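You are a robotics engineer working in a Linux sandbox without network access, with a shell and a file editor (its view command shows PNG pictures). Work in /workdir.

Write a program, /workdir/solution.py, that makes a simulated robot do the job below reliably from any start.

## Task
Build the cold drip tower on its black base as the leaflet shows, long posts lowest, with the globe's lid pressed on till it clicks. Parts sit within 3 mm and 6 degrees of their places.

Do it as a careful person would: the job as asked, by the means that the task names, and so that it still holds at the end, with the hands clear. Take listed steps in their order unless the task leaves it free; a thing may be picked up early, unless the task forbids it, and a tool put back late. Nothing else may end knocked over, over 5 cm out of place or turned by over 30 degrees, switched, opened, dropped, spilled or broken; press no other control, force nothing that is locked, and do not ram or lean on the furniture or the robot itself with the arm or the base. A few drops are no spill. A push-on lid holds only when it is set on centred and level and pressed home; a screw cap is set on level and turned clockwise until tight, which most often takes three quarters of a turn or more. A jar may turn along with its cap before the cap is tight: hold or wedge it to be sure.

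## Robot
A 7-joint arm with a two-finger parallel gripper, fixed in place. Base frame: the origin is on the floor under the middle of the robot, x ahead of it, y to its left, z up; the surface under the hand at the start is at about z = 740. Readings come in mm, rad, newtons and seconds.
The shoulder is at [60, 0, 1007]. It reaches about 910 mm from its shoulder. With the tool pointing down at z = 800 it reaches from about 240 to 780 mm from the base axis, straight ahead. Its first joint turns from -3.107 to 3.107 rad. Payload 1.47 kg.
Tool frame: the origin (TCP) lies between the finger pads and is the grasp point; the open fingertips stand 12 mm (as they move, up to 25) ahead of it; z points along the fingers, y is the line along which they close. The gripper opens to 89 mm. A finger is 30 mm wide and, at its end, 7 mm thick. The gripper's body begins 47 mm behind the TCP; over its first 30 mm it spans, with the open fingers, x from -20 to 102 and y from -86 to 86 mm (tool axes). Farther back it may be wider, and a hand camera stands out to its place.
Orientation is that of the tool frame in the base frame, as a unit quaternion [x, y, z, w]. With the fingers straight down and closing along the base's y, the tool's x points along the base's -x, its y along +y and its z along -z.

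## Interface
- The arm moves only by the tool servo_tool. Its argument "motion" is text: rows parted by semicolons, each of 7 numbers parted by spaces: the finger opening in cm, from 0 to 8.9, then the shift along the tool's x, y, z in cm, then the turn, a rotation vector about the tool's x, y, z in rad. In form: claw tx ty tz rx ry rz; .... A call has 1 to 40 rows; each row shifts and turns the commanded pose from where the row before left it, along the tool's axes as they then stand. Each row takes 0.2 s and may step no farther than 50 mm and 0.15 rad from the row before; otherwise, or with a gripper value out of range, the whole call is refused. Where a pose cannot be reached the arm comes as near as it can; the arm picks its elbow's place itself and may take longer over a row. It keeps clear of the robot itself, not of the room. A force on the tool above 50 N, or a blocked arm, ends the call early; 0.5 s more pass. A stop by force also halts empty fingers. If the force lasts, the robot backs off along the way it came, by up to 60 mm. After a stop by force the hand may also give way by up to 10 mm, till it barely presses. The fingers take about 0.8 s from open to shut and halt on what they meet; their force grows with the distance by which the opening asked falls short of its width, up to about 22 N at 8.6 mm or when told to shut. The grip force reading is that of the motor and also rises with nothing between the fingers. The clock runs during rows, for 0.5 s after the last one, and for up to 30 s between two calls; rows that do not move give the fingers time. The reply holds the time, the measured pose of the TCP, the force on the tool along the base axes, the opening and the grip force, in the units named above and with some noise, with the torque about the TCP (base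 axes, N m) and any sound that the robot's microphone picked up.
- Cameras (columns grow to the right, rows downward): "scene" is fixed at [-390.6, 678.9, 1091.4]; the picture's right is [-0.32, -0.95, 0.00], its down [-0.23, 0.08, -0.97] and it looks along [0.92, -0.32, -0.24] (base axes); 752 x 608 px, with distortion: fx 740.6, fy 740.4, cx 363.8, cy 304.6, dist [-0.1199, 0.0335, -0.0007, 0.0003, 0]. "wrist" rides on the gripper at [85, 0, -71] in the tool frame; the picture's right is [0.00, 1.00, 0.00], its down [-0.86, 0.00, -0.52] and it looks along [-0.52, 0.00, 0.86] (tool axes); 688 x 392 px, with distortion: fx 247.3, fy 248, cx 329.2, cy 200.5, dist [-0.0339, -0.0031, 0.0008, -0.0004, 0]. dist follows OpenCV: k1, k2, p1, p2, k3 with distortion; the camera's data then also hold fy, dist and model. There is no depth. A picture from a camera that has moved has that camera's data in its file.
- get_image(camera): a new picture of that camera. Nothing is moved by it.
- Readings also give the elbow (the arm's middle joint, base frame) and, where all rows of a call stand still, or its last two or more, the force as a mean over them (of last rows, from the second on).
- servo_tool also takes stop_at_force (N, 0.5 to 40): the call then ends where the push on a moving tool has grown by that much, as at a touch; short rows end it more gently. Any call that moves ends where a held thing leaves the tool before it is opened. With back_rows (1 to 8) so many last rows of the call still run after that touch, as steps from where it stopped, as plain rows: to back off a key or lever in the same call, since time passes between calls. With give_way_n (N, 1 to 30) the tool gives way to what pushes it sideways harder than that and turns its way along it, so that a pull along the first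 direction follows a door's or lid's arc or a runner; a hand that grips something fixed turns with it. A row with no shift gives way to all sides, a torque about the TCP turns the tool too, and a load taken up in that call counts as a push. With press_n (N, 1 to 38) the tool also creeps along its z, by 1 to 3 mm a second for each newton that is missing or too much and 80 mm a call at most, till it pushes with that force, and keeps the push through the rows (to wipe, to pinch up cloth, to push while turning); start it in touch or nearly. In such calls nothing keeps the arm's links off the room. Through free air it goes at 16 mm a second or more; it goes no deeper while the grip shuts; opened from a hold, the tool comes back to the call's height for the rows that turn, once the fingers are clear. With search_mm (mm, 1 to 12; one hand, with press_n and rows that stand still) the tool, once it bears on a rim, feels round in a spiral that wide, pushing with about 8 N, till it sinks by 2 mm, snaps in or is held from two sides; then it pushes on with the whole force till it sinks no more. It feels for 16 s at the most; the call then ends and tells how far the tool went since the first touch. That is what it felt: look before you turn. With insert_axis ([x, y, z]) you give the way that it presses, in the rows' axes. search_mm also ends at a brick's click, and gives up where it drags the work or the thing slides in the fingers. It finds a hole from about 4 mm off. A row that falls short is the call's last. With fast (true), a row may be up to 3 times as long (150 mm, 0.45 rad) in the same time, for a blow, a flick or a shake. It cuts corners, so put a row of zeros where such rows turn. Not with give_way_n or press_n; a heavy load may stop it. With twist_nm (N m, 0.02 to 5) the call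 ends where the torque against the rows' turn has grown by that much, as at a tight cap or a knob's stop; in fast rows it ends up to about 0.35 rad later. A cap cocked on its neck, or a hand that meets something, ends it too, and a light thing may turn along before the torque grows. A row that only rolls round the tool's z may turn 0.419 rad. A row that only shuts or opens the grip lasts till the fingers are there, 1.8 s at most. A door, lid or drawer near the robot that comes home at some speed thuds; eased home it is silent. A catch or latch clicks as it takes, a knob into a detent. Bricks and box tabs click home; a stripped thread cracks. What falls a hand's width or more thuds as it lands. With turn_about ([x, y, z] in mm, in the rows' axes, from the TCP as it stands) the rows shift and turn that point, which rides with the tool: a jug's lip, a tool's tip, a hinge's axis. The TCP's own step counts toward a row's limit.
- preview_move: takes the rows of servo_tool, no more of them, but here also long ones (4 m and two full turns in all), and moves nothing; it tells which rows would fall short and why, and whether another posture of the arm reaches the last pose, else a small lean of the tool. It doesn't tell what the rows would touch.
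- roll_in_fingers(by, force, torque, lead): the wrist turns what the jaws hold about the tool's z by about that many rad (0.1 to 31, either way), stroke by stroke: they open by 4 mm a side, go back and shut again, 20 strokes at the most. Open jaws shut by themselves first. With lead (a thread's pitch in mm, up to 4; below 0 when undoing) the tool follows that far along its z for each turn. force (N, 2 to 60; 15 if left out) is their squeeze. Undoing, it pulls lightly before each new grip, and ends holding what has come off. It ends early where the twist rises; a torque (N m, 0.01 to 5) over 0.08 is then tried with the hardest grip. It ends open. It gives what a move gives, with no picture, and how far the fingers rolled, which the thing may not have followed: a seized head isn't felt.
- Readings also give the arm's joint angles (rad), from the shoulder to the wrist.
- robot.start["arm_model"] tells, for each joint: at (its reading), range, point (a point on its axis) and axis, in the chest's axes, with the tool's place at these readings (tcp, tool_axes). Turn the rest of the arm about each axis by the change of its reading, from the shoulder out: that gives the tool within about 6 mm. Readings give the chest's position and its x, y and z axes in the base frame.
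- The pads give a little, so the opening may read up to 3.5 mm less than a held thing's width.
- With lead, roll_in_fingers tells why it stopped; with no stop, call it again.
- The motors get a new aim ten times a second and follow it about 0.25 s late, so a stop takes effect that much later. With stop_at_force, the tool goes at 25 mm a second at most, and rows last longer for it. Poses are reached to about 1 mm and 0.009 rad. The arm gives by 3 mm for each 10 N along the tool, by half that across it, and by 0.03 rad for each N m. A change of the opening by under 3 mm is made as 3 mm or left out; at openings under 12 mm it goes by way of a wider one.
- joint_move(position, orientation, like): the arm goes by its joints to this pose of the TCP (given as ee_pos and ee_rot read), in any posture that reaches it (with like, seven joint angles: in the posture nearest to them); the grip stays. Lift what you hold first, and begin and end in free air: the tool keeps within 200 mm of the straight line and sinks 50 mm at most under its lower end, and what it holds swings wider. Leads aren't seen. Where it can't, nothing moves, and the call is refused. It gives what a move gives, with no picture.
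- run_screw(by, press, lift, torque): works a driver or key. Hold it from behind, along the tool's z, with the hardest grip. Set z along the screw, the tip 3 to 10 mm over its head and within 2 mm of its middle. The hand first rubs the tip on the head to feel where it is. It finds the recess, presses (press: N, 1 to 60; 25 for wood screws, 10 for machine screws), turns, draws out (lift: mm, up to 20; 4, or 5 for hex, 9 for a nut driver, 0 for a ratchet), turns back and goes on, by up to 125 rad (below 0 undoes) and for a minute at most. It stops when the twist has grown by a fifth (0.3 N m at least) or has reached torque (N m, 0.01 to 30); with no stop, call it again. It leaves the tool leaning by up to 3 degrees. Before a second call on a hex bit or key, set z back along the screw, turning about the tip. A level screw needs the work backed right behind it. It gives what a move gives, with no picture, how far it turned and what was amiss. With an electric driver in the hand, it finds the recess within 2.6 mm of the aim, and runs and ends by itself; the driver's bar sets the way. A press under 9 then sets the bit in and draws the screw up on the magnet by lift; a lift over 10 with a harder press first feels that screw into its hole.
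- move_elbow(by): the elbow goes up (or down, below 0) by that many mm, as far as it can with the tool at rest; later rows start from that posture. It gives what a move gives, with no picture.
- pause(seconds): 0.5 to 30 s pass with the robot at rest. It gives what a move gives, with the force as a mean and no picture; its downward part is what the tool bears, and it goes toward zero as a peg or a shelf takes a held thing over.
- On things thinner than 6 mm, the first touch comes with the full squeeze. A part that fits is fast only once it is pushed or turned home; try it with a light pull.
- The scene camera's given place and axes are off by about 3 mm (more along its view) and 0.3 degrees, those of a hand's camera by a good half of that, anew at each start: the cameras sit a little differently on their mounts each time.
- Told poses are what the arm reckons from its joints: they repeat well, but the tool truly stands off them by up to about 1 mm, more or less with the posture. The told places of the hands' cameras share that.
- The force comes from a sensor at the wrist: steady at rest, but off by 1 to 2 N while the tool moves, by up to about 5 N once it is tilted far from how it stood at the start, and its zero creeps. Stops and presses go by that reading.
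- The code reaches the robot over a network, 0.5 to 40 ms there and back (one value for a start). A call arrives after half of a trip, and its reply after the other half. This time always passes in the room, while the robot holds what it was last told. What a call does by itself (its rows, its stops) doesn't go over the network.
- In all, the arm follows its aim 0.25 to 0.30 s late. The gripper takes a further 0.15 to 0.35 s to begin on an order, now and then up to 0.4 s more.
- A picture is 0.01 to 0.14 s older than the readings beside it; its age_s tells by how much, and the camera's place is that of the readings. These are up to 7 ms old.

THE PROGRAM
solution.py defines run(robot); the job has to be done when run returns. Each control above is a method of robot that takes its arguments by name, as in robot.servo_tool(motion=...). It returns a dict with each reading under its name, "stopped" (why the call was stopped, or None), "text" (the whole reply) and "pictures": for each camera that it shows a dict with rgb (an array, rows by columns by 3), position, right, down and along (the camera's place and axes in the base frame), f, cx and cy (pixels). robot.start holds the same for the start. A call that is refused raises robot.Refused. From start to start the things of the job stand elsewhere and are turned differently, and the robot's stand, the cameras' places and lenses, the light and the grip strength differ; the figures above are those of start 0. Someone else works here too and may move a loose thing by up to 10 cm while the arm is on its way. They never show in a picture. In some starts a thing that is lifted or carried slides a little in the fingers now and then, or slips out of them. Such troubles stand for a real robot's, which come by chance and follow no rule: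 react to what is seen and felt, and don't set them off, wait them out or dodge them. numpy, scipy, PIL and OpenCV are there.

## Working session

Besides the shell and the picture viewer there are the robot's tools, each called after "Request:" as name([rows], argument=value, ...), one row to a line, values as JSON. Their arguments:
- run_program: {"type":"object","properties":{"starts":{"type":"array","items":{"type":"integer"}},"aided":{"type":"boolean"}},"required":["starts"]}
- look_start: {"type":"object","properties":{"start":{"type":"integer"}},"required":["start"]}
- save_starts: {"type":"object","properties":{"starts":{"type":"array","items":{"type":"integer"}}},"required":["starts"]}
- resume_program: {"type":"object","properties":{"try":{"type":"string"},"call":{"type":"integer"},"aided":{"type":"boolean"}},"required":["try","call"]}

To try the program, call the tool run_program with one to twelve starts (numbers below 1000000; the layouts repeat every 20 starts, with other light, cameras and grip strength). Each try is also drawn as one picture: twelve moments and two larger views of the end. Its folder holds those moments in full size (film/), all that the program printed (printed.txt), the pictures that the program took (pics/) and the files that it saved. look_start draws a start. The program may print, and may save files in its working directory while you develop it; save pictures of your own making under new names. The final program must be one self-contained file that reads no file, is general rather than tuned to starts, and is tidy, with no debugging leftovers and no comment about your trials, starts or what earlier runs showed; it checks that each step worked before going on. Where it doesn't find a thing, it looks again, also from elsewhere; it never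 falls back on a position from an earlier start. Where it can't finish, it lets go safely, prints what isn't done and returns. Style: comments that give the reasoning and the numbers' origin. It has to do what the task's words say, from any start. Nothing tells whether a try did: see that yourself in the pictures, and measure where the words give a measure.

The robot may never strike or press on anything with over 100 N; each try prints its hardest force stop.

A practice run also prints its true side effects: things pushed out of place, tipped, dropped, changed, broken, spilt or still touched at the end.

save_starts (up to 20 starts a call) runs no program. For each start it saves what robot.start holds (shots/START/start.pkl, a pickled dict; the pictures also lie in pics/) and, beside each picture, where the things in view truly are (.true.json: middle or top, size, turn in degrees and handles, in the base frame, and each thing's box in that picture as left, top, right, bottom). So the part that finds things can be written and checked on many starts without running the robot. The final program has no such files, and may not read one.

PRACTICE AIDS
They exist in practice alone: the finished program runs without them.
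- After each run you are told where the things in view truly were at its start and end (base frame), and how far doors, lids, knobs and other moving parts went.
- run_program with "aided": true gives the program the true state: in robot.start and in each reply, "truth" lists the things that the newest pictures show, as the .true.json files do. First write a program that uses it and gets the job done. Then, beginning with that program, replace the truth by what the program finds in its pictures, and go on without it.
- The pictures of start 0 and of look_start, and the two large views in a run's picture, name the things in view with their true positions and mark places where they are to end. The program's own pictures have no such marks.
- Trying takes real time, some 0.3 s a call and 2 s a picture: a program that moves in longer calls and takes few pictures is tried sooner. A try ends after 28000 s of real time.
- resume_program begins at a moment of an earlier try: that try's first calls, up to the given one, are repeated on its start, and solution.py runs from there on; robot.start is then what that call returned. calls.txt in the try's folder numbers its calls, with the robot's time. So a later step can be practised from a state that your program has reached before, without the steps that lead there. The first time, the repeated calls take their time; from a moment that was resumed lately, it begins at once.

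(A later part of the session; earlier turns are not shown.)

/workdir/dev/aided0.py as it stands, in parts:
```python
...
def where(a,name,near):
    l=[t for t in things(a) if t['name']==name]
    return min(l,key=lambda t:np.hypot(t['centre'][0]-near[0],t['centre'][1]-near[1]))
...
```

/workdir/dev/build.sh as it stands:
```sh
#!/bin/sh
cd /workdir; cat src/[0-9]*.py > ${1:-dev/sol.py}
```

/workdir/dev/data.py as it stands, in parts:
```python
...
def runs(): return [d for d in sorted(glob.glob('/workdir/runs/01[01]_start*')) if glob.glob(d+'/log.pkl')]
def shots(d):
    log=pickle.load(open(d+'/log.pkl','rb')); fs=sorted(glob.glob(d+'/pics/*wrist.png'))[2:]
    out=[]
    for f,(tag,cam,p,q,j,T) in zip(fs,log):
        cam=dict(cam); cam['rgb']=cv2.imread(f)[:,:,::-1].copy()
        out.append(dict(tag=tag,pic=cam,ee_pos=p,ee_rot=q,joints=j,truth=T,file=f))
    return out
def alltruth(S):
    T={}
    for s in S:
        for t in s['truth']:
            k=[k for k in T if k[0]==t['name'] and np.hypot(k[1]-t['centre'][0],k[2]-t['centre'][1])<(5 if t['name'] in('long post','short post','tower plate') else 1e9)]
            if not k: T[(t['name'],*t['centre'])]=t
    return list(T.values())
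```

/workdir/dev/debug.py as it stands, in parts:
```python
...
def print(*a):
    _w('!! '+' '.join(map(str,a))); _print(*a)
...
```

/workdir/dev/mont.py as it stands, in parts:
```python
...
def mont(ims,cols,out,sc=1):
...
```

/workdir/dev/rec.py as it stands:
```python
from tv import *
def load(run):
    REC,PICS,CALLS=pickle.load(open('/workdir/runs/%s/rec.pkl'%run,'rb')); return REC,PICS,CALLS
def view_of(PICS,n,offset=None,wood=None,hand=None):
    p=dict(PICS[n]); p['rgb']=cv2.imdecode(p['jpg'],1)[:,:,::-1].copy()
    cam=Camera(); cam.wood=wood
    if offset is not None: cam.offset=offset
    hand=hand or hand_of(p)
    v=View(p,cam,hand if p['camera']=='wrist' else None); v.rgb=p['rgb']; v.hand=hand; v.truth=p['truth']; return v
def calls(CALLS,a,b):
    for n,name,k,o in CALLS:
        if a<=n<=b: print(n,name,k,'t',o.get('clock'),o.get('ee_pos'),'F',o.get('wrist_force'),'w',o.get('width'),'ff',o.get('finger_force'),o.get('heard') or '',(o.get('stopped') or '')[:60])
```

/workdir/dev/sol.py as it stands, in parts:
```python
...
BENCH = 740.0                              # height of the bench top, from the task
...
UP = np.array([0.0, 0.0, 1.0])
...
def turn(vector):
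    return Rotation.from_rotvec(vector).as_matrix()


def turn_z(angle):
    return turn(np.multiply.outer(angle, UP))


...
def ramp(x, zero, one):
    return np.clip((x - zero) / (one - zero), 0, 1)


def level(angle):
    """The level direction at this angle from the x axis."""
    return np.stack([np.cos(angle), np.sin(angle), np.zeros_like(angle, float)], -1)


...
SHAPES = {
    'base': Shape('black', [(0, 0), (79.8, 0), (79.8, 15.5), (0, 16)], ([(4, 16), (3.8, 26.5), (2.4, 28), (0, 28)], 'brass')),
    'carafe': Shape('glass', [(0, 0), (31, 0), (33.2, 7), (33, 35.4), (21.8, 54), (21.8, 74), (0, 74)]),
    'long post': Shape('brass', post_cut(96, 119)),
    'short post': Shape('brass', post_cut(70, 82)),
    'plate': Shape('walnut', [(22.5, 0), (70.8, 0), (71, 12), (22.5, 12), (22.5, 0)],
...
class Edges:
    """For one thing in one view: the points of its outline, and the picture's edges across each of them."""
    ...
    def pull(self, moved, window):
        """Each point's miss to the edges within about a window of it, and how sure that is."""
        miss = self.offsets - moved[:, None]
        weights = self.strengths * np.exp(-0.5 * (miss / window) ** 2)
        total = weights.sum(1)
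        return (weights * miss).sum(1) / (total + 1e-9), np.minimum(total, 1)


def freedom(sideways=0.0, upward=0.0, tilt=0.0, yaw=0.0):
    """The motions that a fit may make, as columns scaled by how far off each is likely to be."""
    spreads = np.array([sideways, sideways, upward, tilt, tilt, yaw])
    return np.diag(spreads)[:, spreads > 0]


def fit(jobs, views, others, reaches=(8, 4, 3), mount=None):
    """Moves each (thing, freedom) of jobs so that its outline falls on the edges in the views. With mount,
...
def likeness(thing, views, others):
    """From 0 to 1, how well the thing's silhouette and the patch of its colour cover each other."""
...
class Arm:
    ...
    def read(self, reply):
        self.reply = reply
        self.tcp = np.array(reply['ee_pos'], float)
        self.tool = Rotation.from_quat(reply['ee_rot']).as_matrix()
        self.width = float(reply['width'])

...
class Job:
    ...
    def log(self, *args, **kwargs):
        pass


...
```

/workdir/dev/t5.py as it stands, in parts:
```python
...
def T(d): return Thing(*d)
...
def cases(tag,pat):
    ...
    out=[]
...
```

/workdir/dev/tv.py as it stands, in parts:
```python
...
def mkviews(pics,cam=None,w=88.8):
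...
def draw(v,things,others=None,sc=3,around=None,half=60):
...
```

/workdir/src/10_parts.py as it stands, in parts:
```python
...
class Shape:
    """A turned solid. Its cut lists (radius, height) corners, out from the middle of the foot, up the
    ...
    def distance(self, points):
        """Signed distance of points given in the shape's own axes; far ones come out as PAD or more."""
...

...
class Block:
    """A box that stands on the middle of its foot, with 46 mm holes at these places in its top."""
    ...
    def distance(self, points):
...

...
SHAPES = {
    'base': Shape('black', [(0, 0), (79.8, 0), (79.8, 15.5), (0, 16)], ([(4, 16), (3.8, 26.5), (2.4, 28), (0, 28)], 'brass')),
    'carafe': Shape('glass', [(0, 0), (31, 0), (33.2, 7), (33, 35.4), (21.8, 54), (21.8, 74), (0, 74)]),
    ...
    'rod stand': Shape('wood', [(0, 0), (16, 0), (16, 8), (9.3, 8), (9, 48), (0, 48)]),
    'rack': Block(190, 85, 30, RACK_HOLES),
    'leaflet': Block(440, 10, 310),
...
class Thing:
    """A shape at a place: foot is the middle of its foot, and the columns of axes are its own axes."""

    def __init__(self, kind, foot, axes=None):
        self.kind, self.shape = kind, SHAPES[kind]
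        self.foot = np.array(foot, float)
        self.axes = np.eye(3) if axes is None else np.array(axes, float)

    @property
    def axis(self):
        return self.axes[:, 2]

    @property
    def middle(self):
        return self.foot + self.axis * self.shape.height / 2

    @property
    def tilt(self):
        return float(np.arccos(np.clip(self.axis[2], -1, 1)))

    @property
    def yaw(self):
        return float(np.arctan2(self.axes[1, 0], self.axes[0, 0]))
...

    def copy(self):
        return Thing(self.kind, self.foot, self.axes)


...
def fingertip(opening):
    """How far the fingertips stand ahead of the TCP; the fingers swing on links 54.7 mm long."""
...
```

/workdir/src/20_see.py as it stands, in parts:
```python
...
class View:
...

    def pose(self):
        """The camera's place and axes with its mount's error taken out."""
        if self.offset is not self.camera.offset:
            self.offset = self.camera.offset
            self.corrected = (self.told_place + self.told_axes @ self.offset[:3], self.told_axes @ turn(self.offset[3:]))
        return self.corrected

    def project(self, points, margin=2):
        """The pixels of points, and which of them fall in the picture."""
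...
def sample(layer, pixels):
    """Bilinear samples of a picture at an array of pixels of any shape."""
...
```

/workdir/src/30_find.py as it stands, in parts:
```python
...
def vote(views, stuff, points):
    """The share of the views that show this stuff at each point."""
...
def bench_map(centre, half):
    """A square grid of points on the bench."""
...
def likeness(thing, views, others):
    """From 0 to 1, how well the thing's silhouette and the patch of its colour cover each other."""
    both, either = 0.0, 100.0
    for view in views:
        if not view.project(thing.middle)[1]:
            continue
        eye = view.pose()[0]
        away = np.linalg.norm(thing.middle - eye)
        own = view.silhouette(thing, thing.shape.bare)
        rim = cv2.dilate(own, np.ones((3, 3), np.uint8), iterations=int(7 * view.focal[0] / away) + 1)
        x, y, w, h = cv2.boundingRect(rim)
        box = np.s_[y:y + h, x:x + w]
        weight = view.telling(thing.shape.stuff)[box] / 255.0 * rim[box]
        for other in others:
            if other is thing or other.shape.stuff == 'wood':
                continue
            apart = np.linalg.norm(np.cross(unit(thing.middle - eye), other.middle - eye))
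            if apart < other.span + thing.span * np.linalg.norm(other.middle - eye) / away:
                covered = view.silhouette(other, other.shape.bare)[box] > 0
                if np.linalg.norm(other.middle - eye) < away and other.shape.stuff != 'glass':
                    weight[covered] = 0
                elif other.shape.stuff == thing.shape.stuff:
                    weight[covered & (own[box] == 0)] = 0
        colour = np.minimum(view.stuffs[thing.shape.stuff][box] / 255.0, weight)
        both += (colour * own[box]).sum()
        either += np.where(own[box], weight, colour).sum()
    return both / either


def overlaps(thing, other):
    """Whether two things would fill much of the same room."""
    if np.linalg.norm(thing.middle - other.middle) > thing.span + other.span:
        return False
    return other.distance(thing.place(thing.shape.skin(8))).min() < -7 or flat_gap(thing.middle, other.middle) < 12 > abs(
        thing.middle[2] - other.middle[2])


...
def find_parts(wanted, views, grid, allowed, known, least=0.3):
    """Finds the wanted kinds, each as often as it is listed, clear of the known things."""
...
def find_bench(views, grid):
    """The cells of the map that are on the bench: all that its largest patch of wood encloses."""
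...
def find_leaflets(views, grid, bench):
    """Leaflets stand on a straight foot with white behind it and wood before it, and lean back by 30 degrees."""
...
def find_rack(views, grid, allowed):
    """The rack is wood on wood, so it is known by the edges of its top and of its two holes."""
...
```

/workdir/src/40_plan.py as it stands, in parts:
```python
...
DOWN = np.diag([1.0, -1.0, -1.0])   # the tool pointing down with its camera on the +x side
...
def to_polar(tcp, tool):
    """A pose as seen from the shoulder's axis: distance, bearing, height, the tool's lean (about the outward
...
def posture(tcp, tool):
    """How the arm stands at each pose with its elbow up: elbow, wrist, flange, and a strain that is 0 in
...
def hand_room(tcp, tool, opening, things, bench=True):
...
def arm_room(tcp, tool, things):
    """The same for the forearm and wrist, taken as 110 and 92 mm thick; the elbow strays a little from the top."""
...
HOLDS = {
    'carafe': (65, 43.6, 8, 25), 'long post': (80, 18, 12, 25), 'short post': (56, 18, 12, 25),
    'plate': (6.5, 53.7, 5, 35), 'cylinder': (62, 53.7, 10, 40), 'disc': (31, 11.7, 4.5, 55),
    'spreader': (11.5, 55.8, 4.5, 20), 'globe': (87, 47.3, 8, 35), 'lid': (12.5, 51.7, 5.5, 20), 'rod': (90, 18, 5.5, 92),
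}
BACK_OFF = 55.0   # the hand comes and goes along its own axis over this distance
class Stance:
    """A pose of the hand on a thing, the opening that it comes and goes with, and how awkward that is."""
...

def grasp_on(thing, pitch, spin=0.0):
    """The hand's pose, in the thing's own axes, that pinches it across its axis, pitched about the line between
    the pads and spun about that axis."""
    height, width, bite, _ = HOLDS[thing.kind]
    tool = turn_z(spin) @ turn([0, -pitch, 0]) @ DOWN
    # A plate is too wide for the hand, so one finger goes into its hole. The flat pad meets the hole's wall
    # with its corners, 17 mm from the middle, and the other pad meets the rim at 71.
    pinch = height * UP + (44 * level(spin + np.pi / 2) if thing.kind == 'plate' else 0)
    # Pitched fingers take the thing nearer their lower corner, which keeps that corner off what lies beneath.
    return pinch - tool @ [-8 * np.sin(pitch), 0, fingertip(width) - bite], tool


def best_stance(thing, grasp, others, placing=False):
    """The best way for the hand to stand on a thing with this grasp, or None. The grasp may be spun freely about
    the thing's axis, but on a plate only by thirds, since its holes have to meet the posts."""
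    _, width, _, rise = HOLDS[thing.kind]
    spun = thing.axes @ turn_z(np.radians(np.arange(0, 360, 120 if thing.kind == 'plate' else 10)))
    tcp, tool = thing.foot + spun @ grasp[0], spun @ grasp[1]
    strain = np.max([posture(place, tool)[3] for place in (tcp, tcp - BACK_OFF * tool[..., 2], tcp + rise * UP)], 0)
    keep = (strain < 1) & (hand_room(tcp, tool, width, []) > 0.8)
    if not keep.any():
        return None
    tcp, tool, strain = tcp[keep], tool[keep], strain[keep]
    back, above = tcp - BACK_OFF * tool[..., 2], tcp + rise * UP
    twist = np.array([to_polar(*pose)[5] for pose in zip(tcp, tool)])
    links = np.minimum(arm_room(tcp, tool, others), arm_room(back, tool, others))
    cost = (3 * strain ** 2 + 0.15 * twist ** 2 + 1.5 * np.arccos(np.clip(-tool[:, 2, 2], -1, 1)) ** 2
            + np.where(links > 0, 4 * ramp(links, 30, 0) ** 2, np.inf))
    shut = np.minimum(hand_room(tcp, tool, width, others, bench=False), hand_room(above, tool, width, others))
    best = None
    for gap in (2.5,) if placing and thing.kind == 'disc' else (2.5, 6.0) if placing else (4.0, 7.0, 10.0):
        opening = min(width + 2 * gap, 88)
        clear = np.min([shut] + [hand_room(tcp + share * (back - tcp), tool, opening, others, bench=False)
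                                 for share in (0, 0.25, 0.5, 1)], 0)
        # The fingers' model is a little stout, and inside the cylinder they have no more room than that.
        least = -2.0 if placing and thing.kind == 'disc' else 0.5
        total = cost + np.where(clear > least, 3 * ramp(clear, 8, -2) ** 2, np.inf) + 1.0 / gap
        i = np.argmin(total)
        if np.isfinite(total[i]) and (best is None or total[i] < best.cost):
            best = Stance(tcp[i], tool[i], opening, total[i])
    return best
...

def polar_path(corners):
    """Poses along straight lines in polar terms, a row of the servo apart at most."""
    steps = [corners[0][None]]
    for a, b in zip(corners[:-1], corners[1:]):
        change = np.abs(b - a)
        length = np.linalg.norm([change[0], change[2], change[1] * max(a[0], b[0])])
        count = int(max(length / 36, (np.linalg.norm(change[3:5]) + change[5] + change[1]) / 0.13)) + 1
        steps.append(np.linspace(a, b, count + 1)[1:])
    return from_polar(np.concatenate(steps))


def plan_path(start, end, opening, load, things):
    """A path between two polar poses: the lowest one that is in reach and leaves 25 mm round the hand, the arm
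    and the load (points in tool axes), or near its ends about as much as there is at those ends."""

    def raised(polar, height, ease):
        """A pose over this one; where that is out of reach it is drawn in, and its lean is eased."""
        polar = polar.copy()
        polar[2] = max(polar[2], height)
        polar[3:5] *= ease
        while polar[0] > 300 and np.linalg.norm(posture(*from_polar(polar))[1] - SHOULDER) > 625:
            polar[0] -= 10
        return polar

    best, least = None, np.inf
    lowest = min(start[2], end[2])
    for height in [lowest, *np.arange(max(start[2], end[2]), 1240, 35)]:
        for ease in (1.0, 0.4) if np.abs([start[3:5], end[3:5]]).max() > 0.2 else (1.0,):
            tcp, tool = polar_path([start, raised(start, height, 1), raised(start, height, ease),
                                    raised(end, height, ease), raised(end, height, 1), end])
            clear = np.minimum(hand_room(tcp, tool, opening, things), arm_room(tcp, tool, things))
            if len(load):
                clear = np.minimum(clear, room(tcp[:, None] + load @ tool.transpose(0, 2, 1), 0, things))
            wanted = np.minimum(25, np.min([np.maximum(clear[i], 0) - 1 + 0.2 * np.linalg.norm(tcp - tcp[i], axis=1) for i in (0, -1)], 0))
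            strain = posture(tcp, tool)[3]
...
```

```bash
cd /workdir; python3 - <<'E'
p='src/10_parts.py'; s=open(p).read()
s=s.replace("[(0, 0), (79.8, 0), (79.8, 15.5), (0, 16)], ([(4, 16)","[(0, 0), (80, 0), (80, 13.2), (77.2, 16), (0, 16)],\n                  ([(4, 16)")
open(p,'w').write(s)
E
sh dev/build.sh; cd dev; cat > t10.py <<'E'
from t5 import *
from collections import defaultdict
def score(x,v,others):
    e=Edges(x,v,others,2); sup=e.pull(np.zeros(len(e.points)),1.2)[1].sum()/max(len(e.points),20); return np.sqrt(sup*likeness(x,[v],others))
D=defaultdict(list); H=[0,4,8,12,20,40,55]
for run,r,v,thing,others in cases('placed','013_*'):
    others=[x for x in others if np.linalg.norm(x.foot-thing.foot)>.01]
    fit([(thing,freedom(1.5))],[v],others,(4,3)); q=[]
    for h in H:
        x=thing.copy(); x.foot[2]+=h; q.append(score(x,v,others))
    D[thing.kind].append(np.r_[q[0],np.array(q[1:])/q[0]])
for k in D: a=np.array(D[k]); print(k,len(a),'min %.2f med %.2f'%(a[:,0].min(),np.median(a[:,0])),a[:,1:].max(0))
for run,r,v,thing,others in cases('hold','013_*'):
    if thing.kind=='globe':
        q=[]
        for h in range(0,22,2):
            x=thing.copy(); x.foot[2]-=h; q.append(score(x,v,others))
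        print(run,np.array(q))
E
python3 t10.py
```

```text
carafe 12 min 0.46 med 0.54 [1.03 0.93 0.88 0.84 0.76 0.8 ]
long post 35 min 0.54 med 0.70 [0.95 0.91 0.87 0.76 0.57 0.49]
plate 15 min 0.68 med 0.74 [0.75 0.61 0.57 0.4  0.28 0.23]
cylinder 9 min 0.36 med 0.40 [0.85 0.89 0.92 0.72 0.62 0.4 ]
disc 7 min 0.38 med 0.43 [1.14 0.94 0.8  0.63 0.9  0.62]
spreader 7 min 0.67 med 0.74 [0.81 0.7  0.58 0.48 0.27 0.2 ]
short post 18 min 0.55 med 0.63 [0.96 0.92 0.87 0.75 0.56 0.45]
globe 4 min 0.42 med 0.46 [1.07 0.89 0.75 0.7  0.44 0.31]
lid 4 min 0.69 med 0.72 [0.89 0.9  0.85 0.73 0.51 0.34]
rod 4 min 0.00 med 0.00 [nan nan nan nan inf nan]
013_start1 [0.53 0.47 0.43 0.44 0.43 0.41 0.38 0.36 0.34 0.32 0.3 ]
013_start1 [0.53 0.44 0.35 0.34 0.34 0.32 0.3  0.27 0.25 0.24 0.22]
013_start10 [0.62 0.56 0.51 0.5  0.49 0.47 0.43 0.38 0.37 0.33 0.32]
013_start10 [0.52 0.42 0.33 0.33 0.31 0.32 0.31 0.29 0.28 0.27 0.27]
013_start16 [0.43 0.44 0.42 0.41 0.4  0.4  0.39 0.41 0.43 0.41 0.38]
013_start16 [0.41 0.38 0.34 0.32 0.32 0.31 0.31 0.33 0.35 0.33 0.31]
013_start5 [0.64 0.54 0.46 0.42 0.41 0.38 0.35 0.33 0.32 0.3  0.28]
013_start5 [0.46 0.39 0.32 0.3  0.3  0.31 0.3  0.29 0.28 0.29 0.28]
013_start5 [0.45 0.42 0.4  0.36 0.31 0.28 0.28 0.29 0.29 0.29 0.28]
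013_start5 [0.42 0.4  0.38 0.39 0.37 0.33 0.32 0.32 0.31 0.31 0.32]
013_start5 [0.41 0.34 0.26 0.27 0.32 0.37 0.39 0.35 0.34 0.32 0.32]
013_start5 [0.44 0.41 0.32 0.3  0.32 0.35 0.39 0.41 0.4  0.37 0.35]
013_start7 [0.45 0.43 0.41 0.39 0.39 0.39 0.39 0.4  0.4  0.38 0.38]
013_start7 [0.52 0.42 0.41 0.36 0.33 0.31 0.32 0.32 0.32 0.33 0.31]/workdir/dev/t10.py:11: RuntimeWarning: divide by zero encountered in divide
  D[thing.kind].append(np.r_[q[0],np.array(q[1:])/q[0]])
/workdir/dev/t10.py:11: RuntimeWarning: invalid value encountered in divide
  D[thing.kind].append(np.r_[q[0],np.array(q[1:])/q[0]])
```

```bash
cd /workdir; python3 - <<'E'
import re
def sub(p,a,b):
    s=open(p).read(); assert s.count(a)==1,(p,a,s.count(a)); open(p,'w').write(s.replace(a,b))

# ---- parts
sub('src/10_parts.py',"""    'rack': Block(""","""    'post stand': Shape('wood', [(0, 0), (38, 0), (38, 10), (4, 10), (4, 22), (0, 22)]),   # one post's share of the board
    'rack': Block(""")
sub('src/10_parts.py',"""    @property
    def tilt(self):""","""    @property
    def heart(self):
        \"\"\"The middle of the part of it that has its colour.\"\"\"
        return self.foot + self.axis * (self.shape.bare + self.shape.height) / 2

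    @property
    def tilt(self):""")
sub('src/10_parts.py',"""    def copy(self):
        return Thing(self.kind, self.foot, self.axes)
""","""    def copy(self, lift=0.0):
        return Thing(self.kind, self.foot + lift * UP, self.axes)
""")

# ---- finding
sub('src/30_find.py',"""        away = np.linalg.norm(thing.middle - eye)
        own""","""        away = np.linalg.norm(thing.heart - eye)
        own""")
sub('src/30_find.py',"""def overlaps(thing, other):""","""def presence(thing, views, others):
    \"\"\"From 0 to 1, how well both the edges and the colours in the views speak for a thing just where it is.\"\"\"
    sure = [edges.pull(np.zeros(len(edges.points)), 1.2)[1] for edges in (Edges(thing, view, others, 2) for view in views)]
    return float(np.sqrt(sum(map(np.sum, sure)) / max(sum(map(len, sure)), 20) * likeness(thing, views, others)))


def overlaps(thing, other):""")

# ---- seeing
sub('src/20_see.py',"""    def pose(self):""","""    def centre_on_fingers(self, tcp, tool, opening):
        \"\"\"Shifts the camera sideways so that the fingers lie evenly about the tool's middle. What they hold is
        then seen where it is reckoned to be, and its seat is measured against that.\"\"\"
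        across = np.arange(-60, 60.1, 0.25)
        points = np.stack(np.broadcast_arrays(15.0, across, fingertip(opening) - np.arange(3, 36, 2)[:, None]), -1)
        light = np.log(np.maximum(sample(self.mixes, self.project(tcp + points @ tool.T)[0])[..., 2], 0.1))
        slopes = np.diff(light, axis=1) * (np.abs(np.abs(across[1:]) - opening / 2 - 7) < 11)
        # An edge and its mirror image have opposite slopes, so folding them shows twice the middle's offset.
        folded = signal.fftconvolve(slopes, slopes, axes=1).sum(0)
        near = folded[len(folded) // 2 - 16:len(folded) // 2 + 17]
        self.camera.offset = self.camera.offset - [(np.argmin(near) - 16) * 0.25 / 2, 0, 0, 0, 0, 0]

    def pose(self):""")
E
cat > /tmp/edit_plan.py <<'E'
s=open('/workdir/src/40_plan.py').read()
a=s.index("def grasp_on("); b=s.index("def polar_path(")
new='''def grasp_on(thing, pitch, spin=0.0):
    """The hand's pose, in the thing's own axes, that pinches it across its axis, pitched about the line between
    the pads and spun about that axis."""
    height, width, bite, _ = HOLDS[thing.kind]
    tool = turn_z(spin) @ turn([0, -pitch, 0]) @ DOWN
    # A plate is too wide for the hand, so one finger goes into its hole. The flat pad meets the hole's wall
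    # with its corners, 17 mm from the middle, and the other pad meets the rim at 71.
    pinch = height * UP + (44 * level(spin + np.pi / 2) if thing.kind == 'plate' else 0)
    # Pitched fingers take the thing nearer their lower corner, which keeps that corner off what lies beneath.
    tcp = pinch - tool @ [-8 * np.sin(pitch), 0, fingertip(width) - bite]
    if thing.tilt > 1 and width < 20:
        # A slim thing that lies on the bench is taken with the other corner, which stays 2 mm over the bench.
        under = np.sign(tool[0, 2]) * np.array([1.0, 0, 0])
        corners = tcp + np.array([[-15, 0, fingertip(width)], [15, 0, fingertip(width)]]) @ tool.T
        tcp = tcp - under * max((corners @ under).max() - (width / 2 - 2), 0)
    return tcp, tool


def best_stance(thing, grasp, others, placing=False):
    """The best way for the hand to stand on a thing with this grasp, or None. The grasp may be spun freely about
    the thing's axis, but on a plate only by thirds, since its holes have to meet the posts."""
    _, width, _, rise = HOLDS[thing.kind]
    spins = np.radians(np.arange(0, 360, 120 if thing.kind == 'plate' else 10))
    if thing.tilt > 0.1 and thing.kind != 'plate':   # one of the spins has the pads side by side and level
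        spins += np.arctan2(thing.axes[2, 1], thing.axes[2, 0])
    spun = thing.axes @ turn_z(spins)
    tcp, tool = thing.foot + spun @ grasp[0], spun @ grasp[1]
    strain = np.max([posture(place, tool)[3] for place in (tcp, tcp - BACK_OFF * tool[..., 2], tcp + rise * UP)], 0)
    keep = (strain < 1) & (hand_room(tcp, tool, width, []) > (-3 if placing else 0.8))
    if not keep.any():
        return None
    tcp, tool, strain = tcp[keep], tool[keep], strain[keep]
    back, above = tcp - BACK_OFF * tool[..., 2], tcp + rise * UP
    twist = np.array([to_polar(*pose)[5] for pose in zip(tcp, tool)])
    links = np.minimum(arm_room(tcp, tool, others), arm_room(back, tool, others))
    cost = (3 * strain ** 2 + 0.15 * twist ** 2 + 1.5 * np.arccos(np.clip(-tool[:, 2, 2], -1, 1)) ** 2
            + np.where(links > 0, 4 * ramp(links, 30, 0) ** 2, np.inf))
    shut = np.minimum(hand_room(tcp, tool, width, others, bench=False), hand_room(above, tool, width, others))
    # Inside the cylinder the fingers, whose model is a little stout, have room for 2.5 mm a side and no more.
    inside = placing and thing.kind == 'disc' and thing.foot[2] > BENCH + 50
    best = None
    for gap in (2.5,) if inside else (2.5, 6.0) if placing else (4.0, 7.0, 10.0):
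        opening = min(width + 2 * gap, 88)
        clear = np.min([shut] + [hand_room(tcp + share * (back - tcp), tool, opening, others, bench=False)
                                 for share in (0, 0.25, 0.5, 1)], 0)
        total = cost + np.where(clear > (-2 if inside else 0.5), 3 * ramp(clear, 8, -2) ** 2, np.inf) + 1.0 / gap
        i = np.argmin(total)
        if np.isfinite(total[i]) and (best is None or total[i] < best.cost):
            best = Stance(tcp[i], tool[i], opening, total[i])
    return best


def plan_move(thing, goal, here, there):
    """The stance for picking a thing up from among the things here that serves best also at its goal among the
    things there, or None."""
    best, least = None, np.inf
    for degrees in sorted(range(-96, 97, 8), key=abs):
        pitch = np.radians(degrees)
        if 2.5 * pitch ** 2 + 1.5 * max(abs(pitch) - thing.tilt, 0) ** 2 > least:   # the leans alone cost this much
            break
        # On a plate the pad at the rim keeps away from the small holes, where the posts' pins come through.
        for spin in np.radians([-55, -42, -30, -18, -5] if thing.kind == 'plate' else [0]):
            grasp = grasp_on(thing, pitch, spin)
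            if hand_room(grasp[0][None], grasp[1][None], HOLDS[thing.kind][1] + 2, [Thing(thing.kind, (0, 0, 0))], False) < -0.3:
                continue
            pick = best_stance(thing, grasp, here)
            place = pick and best_stance(goal, grasp, there, placing=True)
            if place and pick.cost + place.cost + pitch ** 2 < least:
                best, least = pick, pick.cost + place.cost + pitch ** 2
    if best:
        best.cost = least
    return best


def lying_on(thing, others):
    """Those of the others that lifting the thing would take along."""
    skin = thing.place(thing.shape.skin(6))
    swept = skin + np.arange(5, HOLDS[thing.kind][3], 5)[:, None, None] * UP
    return [other for other in others if other is not thing and other.distance(swept).min() < -3]


'''
s=s[:a]+new+s[b:]
s=s.replace("""    the load (points in tool axes), or near its ends about as much as there is at those ends.\"\"\"""","XX") if False else s
s=s.replace("def plan_path(start, end, opening, load, things):","def plan_path(start, end, opening, load, things, floor):")
s=s.replace('''    """A path between two polar poses: the lowest one that is in reach and leaves 25 mm round the hand, the arm
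    and the load (points in tool axes), or near its ends about as much as there is at those ends."""''','''    """A path between two polar poses: the lowest one from the floor up that is in reach and leaves 25 mm round the
    hand, the arm and the load (points in tool axes), or near its ends about as much as there is at those ends."""''')
s=s.replace("""    lowest = min(start[2], end[2])
    for height in [lowest, *np.arange(max(start[2], end[2]), 1240, 35)]:""","""    lowest = max(min(start[2], end[2]), floor)
    for height in [lowest, *np.arange(max(start[2], end[2], floor), 1240, 35)]:""")
open('/workdir/src/40_plan.py','w').write(s)
E
python3 /tmp/edit_plan.py; sh dev/build.sh; cd dev; cat > mkworlds.py <<'E'
from tv import *
KIT=['base','carafe']+['long post','short post']*3+['plate']*2+['cylinder','disc','spreader','globe','lid','rod']
W={}
for d in runs():
    S=shots(d)[:8]; V=mkviews([s['pic'] for s in S]); TT=alltruth(S)
    b=[t for t in TT if t['name']=='tower base'][0]['centre']
    grid=bench_map(b,680); bench=find_bench(V,grid); L=find_leaflets(V,grid,bench)
    for l in L:
        q=(grid-l.foot)@turn_z(l.yaw); bench&=~((abs(q[...,0])<230)&(q[...,1]>0))
    F=find_parts(['base','plate','plate'],V,grid,bench,L); fit([(f,freedom(3,0,0,.05)) for f in F],V,F,mount=freedom(1.2,2.5,.003,.003)); F+=find_parts([k for k in KIT if k not in('base','plate')],V,grid,bench,L+F); R=find_rack(V,grid,bench)
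    W[int(d[-3:])-100]=dict(parts=[(t.kind,t.foot,t.axes) for t in F],furn=[(t.kind,t.foot,t.axes) for t in L+R],grid=grid,bench=bench,wood=vote(V,'wood',grid)); print(d,len(F),flush=True)
pickle.dump(W,open('worlds.pkl','wb'))
E
time python3 mkworlds.py | tr '\n' ' '; ls ../runs/009_start17 ../runs/011_start117
```

```text
/workdir/runs/010_start100 16 /workdir/runs/010_start101 16 /workdir/runs/010_start102 16 /workdir/runs/010_start103 16 /workdir/runs/010_start104 16 /workdir/runs/010_start105 16 /workdir/runs/010_start106 16 /workdir/runs/010_start107 16 /workdir/runs/010_start108 16 /workdir/runs/010_start109 16 /workdir/runs/011_start110 16 /workdir/runs/011_start111 16 /workdir/runs/011_start112 15 /workdir/runs/011_start113 16 /workdir/runs/011_start114 16 /workdir/runs/011_start115 16 /workdir/runs/011_start116 16 /workdir/runs/011_start118 16 /workdir/runs/011_start119 16 ../runs/009_start17:
calls.txt
film
film.png
log.pkl
pics
printed.txt
solution.py

../runs/011_start117:
calls.txt
film
film.png
pics
printed.txt
solution.py
real	2m38.611s
user	2m38.732s
sys	0m0.720s
```

```bash
cd /workdir/dev; cat > t11.py <<'E'
from t5 import *
ims=[]
for run in('013_start1','013_start4','013_start7','013_start10','013_start5'):
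    R,P,C=load(run); V=[view_of(P,n,R[0]['offset'],R[0]['wood']) for n in sorted(P)[:11]]
    th=[T(x) for x in R[0]['things']]; out=[]
    g=[t for t in R[0]['things'] if t[0] in('globe','cylinder')]
    for h in(30,32,34,36):
        SHAPES['rack']=Block(190,85,h,np.array([[-45.,0,h],[45.,0,h]]))
        r=[T(x) for x in R[0]['things'] if x[0]=='rack'][0]
        s=fit([(r,freedom(3,0,0,.03))],V,[t for t in th if t.kind!='rack'])[0]
        out.append((h,round(s,2),min((np.round(((x[1]-r.foot)@r.axes)[:2],1).tolist() for x in g),key=np.linalg.norm)))
        if h==34: v=min(V,key=lambda v:np.linalg.norm(v.pose()[0]-r.middle)); ims.append(draw(v,[r],sc=3,around=r.middle,half=100))
    print(run,out)
mont(ims[:4],2,'/tmp/v/a.png')
E
python3 t11.py
```

```text
013_start1 [(30, np.float64(0.27), [44.6, 2.2]), (32, np.float64(0.34), [44.8, 0.9]), (34, np.float64(0.4), [45.0, -0.3]), (36, np.float64(0.38), [45.2, -1.4])]
013_start4 [(30, np.float64(0.28), [147.9, 213.5]), (32, np.float64(0.36), [146.4, 213.2]), (34, np.float64(0.45), [145.7, 213.0]), (36, np.float64(0.45), [145.2, 212.7])]
013_start7 [(30, np.float64(0.29), [45.4, 3.2]), (32, np.float64(0.36), [45.4, 1.5]), (34, np.float64(0.43), [45.4, 0.1]), (36, np.float64(0.42), [45.5, -1.2])]
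013_start10 [(30, np.float64(0.27), [44.8, 2.4]), (32, np.float64(0.34), [45.0, 1.0]), (34, np.float64(0.39), [45.0, -0.1]), (36, np.float64(0.36), [44.9, -1.2])]
013_start5 [(30, np.float64(0.36), [-132.6, -193.0]), (32, np.float64(0.46), [-133.6, -192.6]), (34, np.float64(0.54), [-134.2, -192.8]), (36, np.float64(0.52), [-134.6, -193.1])]
```

View /tmp/v/a.png

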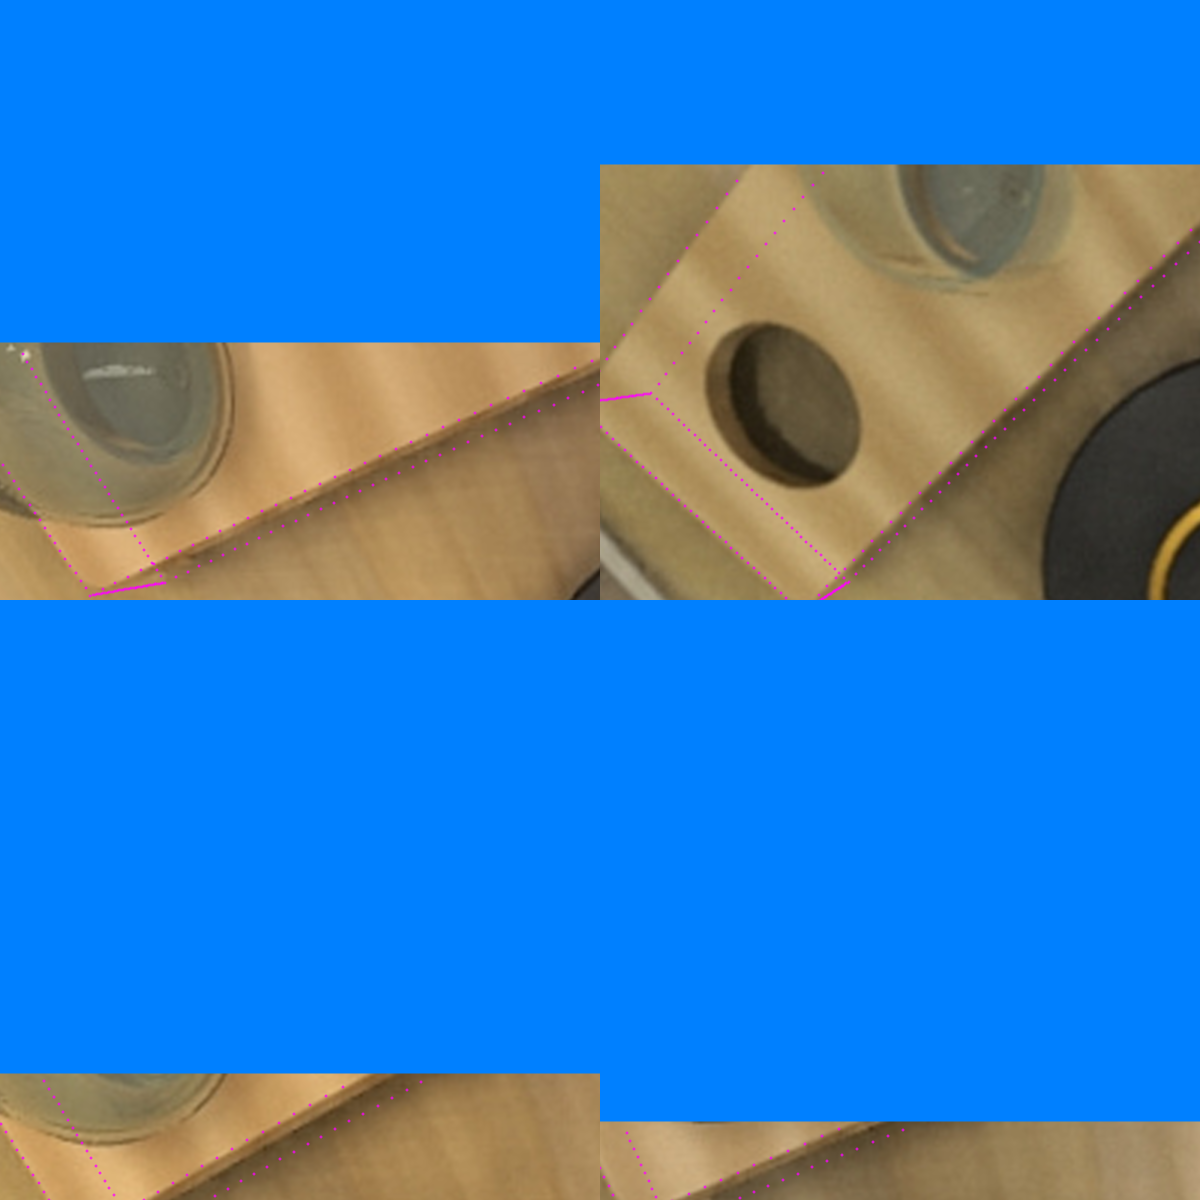

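```bash
cd /workdir && wc -l src/*.py && cat src/00_head.py src/10_parts.py
```

```text
   59 src/00_head.py
  181 src/10_parts.py
  289 src/20_see.py
  252 src/30_find.py
  267 src/40_plan.py
   74 src/50_arm.py
  366 src/60_job.py
 1488 total
"""Builds the cold drip tower in the leaflet's order.

The parts are found by their colours in the wrist camera's pictures and measured by fitting their
outlines. For each part a grasp is chosen that is in reach and clear of all else, both where the part
stands and at the tower. Each part is set down by touch and then checked by its depth and by sight.
Lengths are in mm, angles in rad and forces in N.
"""
import copy

import cv2
import numpy as np
from scipy import ndimage, signal
from scipy.spatial.transform import Rotation

BENCH = 740.0                              # height of the bench top, from the task
SHOULDER = np.array([60.0, 0.0, 1007.0])   # from the task
UP = np.array([0.0, 0.0, 1.0])


class Trouble(Exception):
    """A step did not work out; the text says what was seen or felt."""


def unit(v):
    return v / np.maximum(np.linalg.norm(v, axis=-1, keepdims=True), 1e-9)


def turn(vector):
    return Rotation.from_rotvec(vector).as_matrix()


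def turn_z(angle):
    return turn(np.multiply.outer(angle, UP))


def turn_between(a, b):
    """The shortest turn that takes direction a to direction b, as a rotation vector."""
    axis = np.cross(a, b)
    size = np.linalg.norm(axis)
    return axis / size * np.arctan2(size, a @ b) if size > 1e-9 else np.array([np.pi * (a @ b < 0), 0, 0])


def wrap(angle, period=2 * np.pi):
    return (angle + period / 2) % period - period / 2


def ramp(x, zero, one):
    return np.clip((x - zero) / (one - zero), 0, 1)


def level(angle):
    """The level direction at this angle from the x axis."""
    return np.stack([np.cos(angle), np.sin(angle), np.zeros_like(angle, float)], -1)


def flat_gap(a, b):
    return float(np.hypot(a[0] - b[0], a[1] - b[1]))


# ------------------------------------------------------------------------------------------ the parts

class Shape:
    """A turned solid. Its cut lists (radius, height) corners, out from the middle of the foot, up the
    outside and back in. A detail is a further (cut, stuff) that stands at each of the three post places.
    Below the height bare the solid does not have its stuff's colour."""

    PAD, CELL = 80.0, 0.5

    def __init__(self, stuff, cut, detail=None, bare=0):
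        self.stuff, self.bare = stuff, bare
        self.cut = np.array(cut, float)
        self.radius, self.height = self.cut.max(0)
        self.pieces = [(self.cut, stuff, np.zeros(3))]
        if detail:
            self.pieces += [(np.array(detail[0], float), detail[1], place) for place in POST_PLACES]
        # A table of the signed distance over radius and height serves for sight lines and for clearances.
        grid = np.stack(np.meshgrid(np.arange(0, self.radius + self.PAD, self.CELL),
                                    np.arange(-self.PAD, self.height + self.PAD, self.CELL), indexing='ij'), -1)
        distance = np.full(grid.shape[:2], np.inf)
        inside = np.zeros(grid.shape[:2], bool)
        for a, b in zip(self.cut, np.roll(self.cut, -1, 0)):
            if (a[0] == 0 and b[0] == 0) or (a == b).all():
                continue
            share = np.clip((grid - a) @ (b - a) / ((b - a) @ (b - a)), 0, 1)
            distance = np.minimum(distance, np.linalg.norm(grid - a - share[..., None] * (b - a), axis=-1))
            if a[1] != b[1]:
                crossing = a[0] + (grid[..., 1] - a[1]) * (b[0] - a[0]) / (b[1] - a[1])
                inside ^= ((a[1] > grid[..., 1]) != (b[1] > grid[..., 1])) & (crossing > grid[..., 0])
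        self.table = np.where(inside, -distance, distance).astype(np.float32)

    def distance(self, points):
        """Signed distance of points given in the shape's own axes; far ones come out as PAD or more."""
        i = np.hypot(points[..., 0], points[..., 1]) / self.CELL + 0.5
        j = (points[..., 2] + self.PAD) / self.CELL + 0.5
        return self.table[np.minimum(i, self.table.shape[0] - 1).astype(int),
                          np.clip(j, 0, self.table.shape[1] - 1).astype(int)]

    def skin(self, step):
        """Points about a step apart all over the surface."""
        rings = []
        for a, b in zip(self.cut[:-1], self.cut[1:]):
            for radius, height in np.linspace(a, b, int(np.linalg.norm(b - a) / step) + 2)[:-1]:
                angles = np.linspace(0, 2 * np.pi, int(2 * np.pi * radius / step) + 1, endpoint=False)
                rings.append(radius * level(angles + height) + height * UP)
        return np.concatenate(rings)


class Block:
    """A box that stands on the middle of its foot, with 46 mm holes at these places in its top."""

    stuff = 'wood'

    def __init__(self, length, width, height, holes=()):
        self.pieces = [(np.array([(30.0, 0), (23, 0), (23, -10)]), None, place) for place in holes]
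        self.half = np.array([length, width, height]) / 2
        self.radius, self.height = np.hypot(length, width) / 2, height

    def distance(self, points):
        over = np.abs(points - self.half[2] * UP) - self.half
        return np.linalg.norm(np.maximum(over, 0), axis=-1) + np.minimum(over.max(-1), 0)


def post_cut(body, length):
    return [(0, 0), (8.9, 0), (8.9, body), (4, body), (3.8, length - 1.5), (2.4, length), (0, length)]


# All sizes were measured on the parts of the kit. Hollows that no finger enters are left filled.
POST_PLACES = 56 * level(np.radians([0, 120, 240]))
RACK_HOLES = np.array([[-45.0, 0, 30], [45.0, 0, 30]])
SHAPES = {
    'base': Shape('black', [(0, 0), (80, 0), (80, 13.2), (77.2, 16), (0, 16)],
                  ([(4, 16), (3.8, 26.5), (2.4, 28), (0, 28)], 'brass')),
    'carafe': Shape('glass', [(0, 0), (31, 0), (33.2, 7), (33, 35.4), (21.8, 54), (21.8, 74), (0, 74)]),
    'long post': Shape('brass', post_cut(96, 119)),
    'short post': Shape('brass', post_cut(70, 82)),
    'plate': Shape('walnut', [(22.5, 0), (70.8, 0), (71, 12), (22.5, 12), (22.5, 0)],
                   ([(8, 12), (4.5, 12), (4.5, 0)], None)),
    'cylinder': Shape('glass', [(0, 0), (3.6, 0), (3.8, 6), (21.2, 13.5), (21.3, 28), (26.8, 28), (27, 74),
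                                (24.6, 74), (24.6, 31), (0, 31)]),
    'disc': Shape('steel', [(0, 0), (23, 0), (23.2, 3), (3, 3), (3, 23), (5.8, 23), (5.8, 35), (0, 35)]),
    'spreader': Shape('copper', [(0, 0), (23, 0), (23, 6), (27.5, 6), (27.9, 16), (0, 16)]),
    'globe': Shape('glass', [(0, 0), (3.8, 0), (4, 6), (20.5, 7), (21.4, 17), (27.4, 23.5), (32.3, 30.4), (35.6, 38.2),
                             (36.9, 46), (35.8, 56), (32.2, 66), (23.5, 76), (23.6, 96), (0, 96)]),
    'lid': Shape('walnut', [(4, 0), (21, 0), (21, 6), (25.5, 6), (25.8, 18), (4.3, 18), (4, 0)]),
    'rod': Shape('brass', [(0, 0), (3, 0), (3, 82), (8.8, 82), (8.8, 96), (0, 96)], bare=82),
    'rod stand': Shape('wood', [(0, 0), (16, 0), (16, 8), (9.3, 8), (9, 48), (0, 48)]),
    'post stand': Shape('wood', [(0, 0), (38, 0), (38, 10), (4, 10), (4, 22), (0, 22)]),   # one post's share of the board
    'rack': Block(190, 85, 30, RACK_HOLES),
    'leaflet': Block(440, 10, 310),
}


class Thing:
    """A shape at a place: foot is the middle of its foot, and the columns of axes are its own axes."""

    def __init__(self, kind, foot, axes=None):
        self.kind, self.shape = kind, SHAPES[kind]
        self.foot = np.array(foot, float)
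        self.axes = np.eye(3) if axes is None else np.array(axes, float)

    @property
    def axis(self):
        return self.axes[:, 2]

    @property
    def middle(self):
        return self.foot + self.axis * self.shape.height / 2

    @property
    def heart(self):
        """The middle of the part of it that has its colour."""
        return self.foot + self.axis * (self.shape.bare + self.shape.height) / 2

    @property
    def tilt(self):
        return float(np.arccos(np.clip(self.axis[2], -1, 1)))

    @property
    def yaw(self):
        return float(np.arctan2(self.axes[1, 0], self.axes[0, 0]))

    @property
    def span(self):
        """Radius of a ball round the middle that holds all of the thing."""
        return float(np.hypot(self.shape.radius, self.shape.height / 2))

    def place(self, points):
        return self.foot + points @ self.axes.T

    def distance(self, points):
        return self.shape.distance((points - self.foot) @ self.axes)

    def shift(self, step):
        """Moves by step[:3] and turns about the middle by step[3:]."""
        middle = self.middle + step[:3]
        self.axes = turn(step[3:]) @ self.axes
        self.foot = middle - self.axis * self.shape.height / 2

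    def copy(self, lift=0.0):
        return Thing(self.kind, self.foot + lift * UP, self.axes)


# ------------------------------------------------------------------------------------------- the hand

def fingertip(opening):
    """How far the fingertips stand ahead of the TCP; the fingers swing on links 54.7 mm long."""
    return float(np.sqrt(54.7 ** 2 - (opening / 2 - 9.5) ** 2) - 29.4)


def hand_blocks(opening):
    """The hand as blocks of 2 x 2 x 2 corners in tool axes, the two fingers' four blocks each coming first.
    Each is given by its x range and by (inner y, outer y, z) at its front and at its back."""
    half, tip = opening / 2, fingertip(opening)
    elbow_y, elbow_z = np.interp(opening, [0, 18, 50, 89], [51, 59, 73, 86]), tip - np.interp(opening, [0, 18, 50, 89], [60, 63, 73, 78])
    finger = [(-15, 15, (half, half + 7, tip), (half, half + 7, tip - 11)),
              (-15, 15, (half, half + 13, tip - 11), (half, half + 13, tip - 38)),
              (-17, 17, (half + 1, half + 20, tip - 38), (half + 1, half + 24, tip - 52)),
              (-17, 17, (half + 4, half + 24, tip - 45), (30, elbow_y, elbow_z))]
    finger += [(x0, x1, (-a[0], -a[1], a[2]), (-b[0], -b[1], b[2])) for x0, x1, a, b in finger]
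    rest = [(-20, 20, (-elbow_y, elbow_y, min(elbow_z, -47)), (-60, 60, -100)),   # the links' roots
            (-26, 26, (-53, 53, -47), (-53, 53, -90)),                             # the body
            (-38, 38, (-53, 53, -90), (-45, 45, -175)),
            (-56, -30, (-15, 15, -78), (-15, 15, -120)),                           # its connector
            (77, 112, (-14, 14, -60), (-14, 14, -100)),                            # the camera
            (30, 100, (-14, 14, -95), (-14, 14, -150))]                            # and its bracket
    return np.array([[[[(x, end[side], end[2]) for side in (0, 1)] for end in (front, back)] for x in (x0, x1)]
                     for x0, x1, front, back in finger + rest], float)


def block_skin(corners, step):
    """Points about a step apart on the faces of one such block."""
    points = corners
    for axis in range(3):
        low, high = np.take(points, 0, axis), np.take(points, 1, axis)
        points = np.linspace(low, high, int(np.linalg.norm(high - low, axis=-1).max() / step) + 2, axis=axis)
    outer = np.ones(points.shape[:3], bool)
    outer[1:-1, 1:-1, 1:-1] = False
    return points[outer]
```

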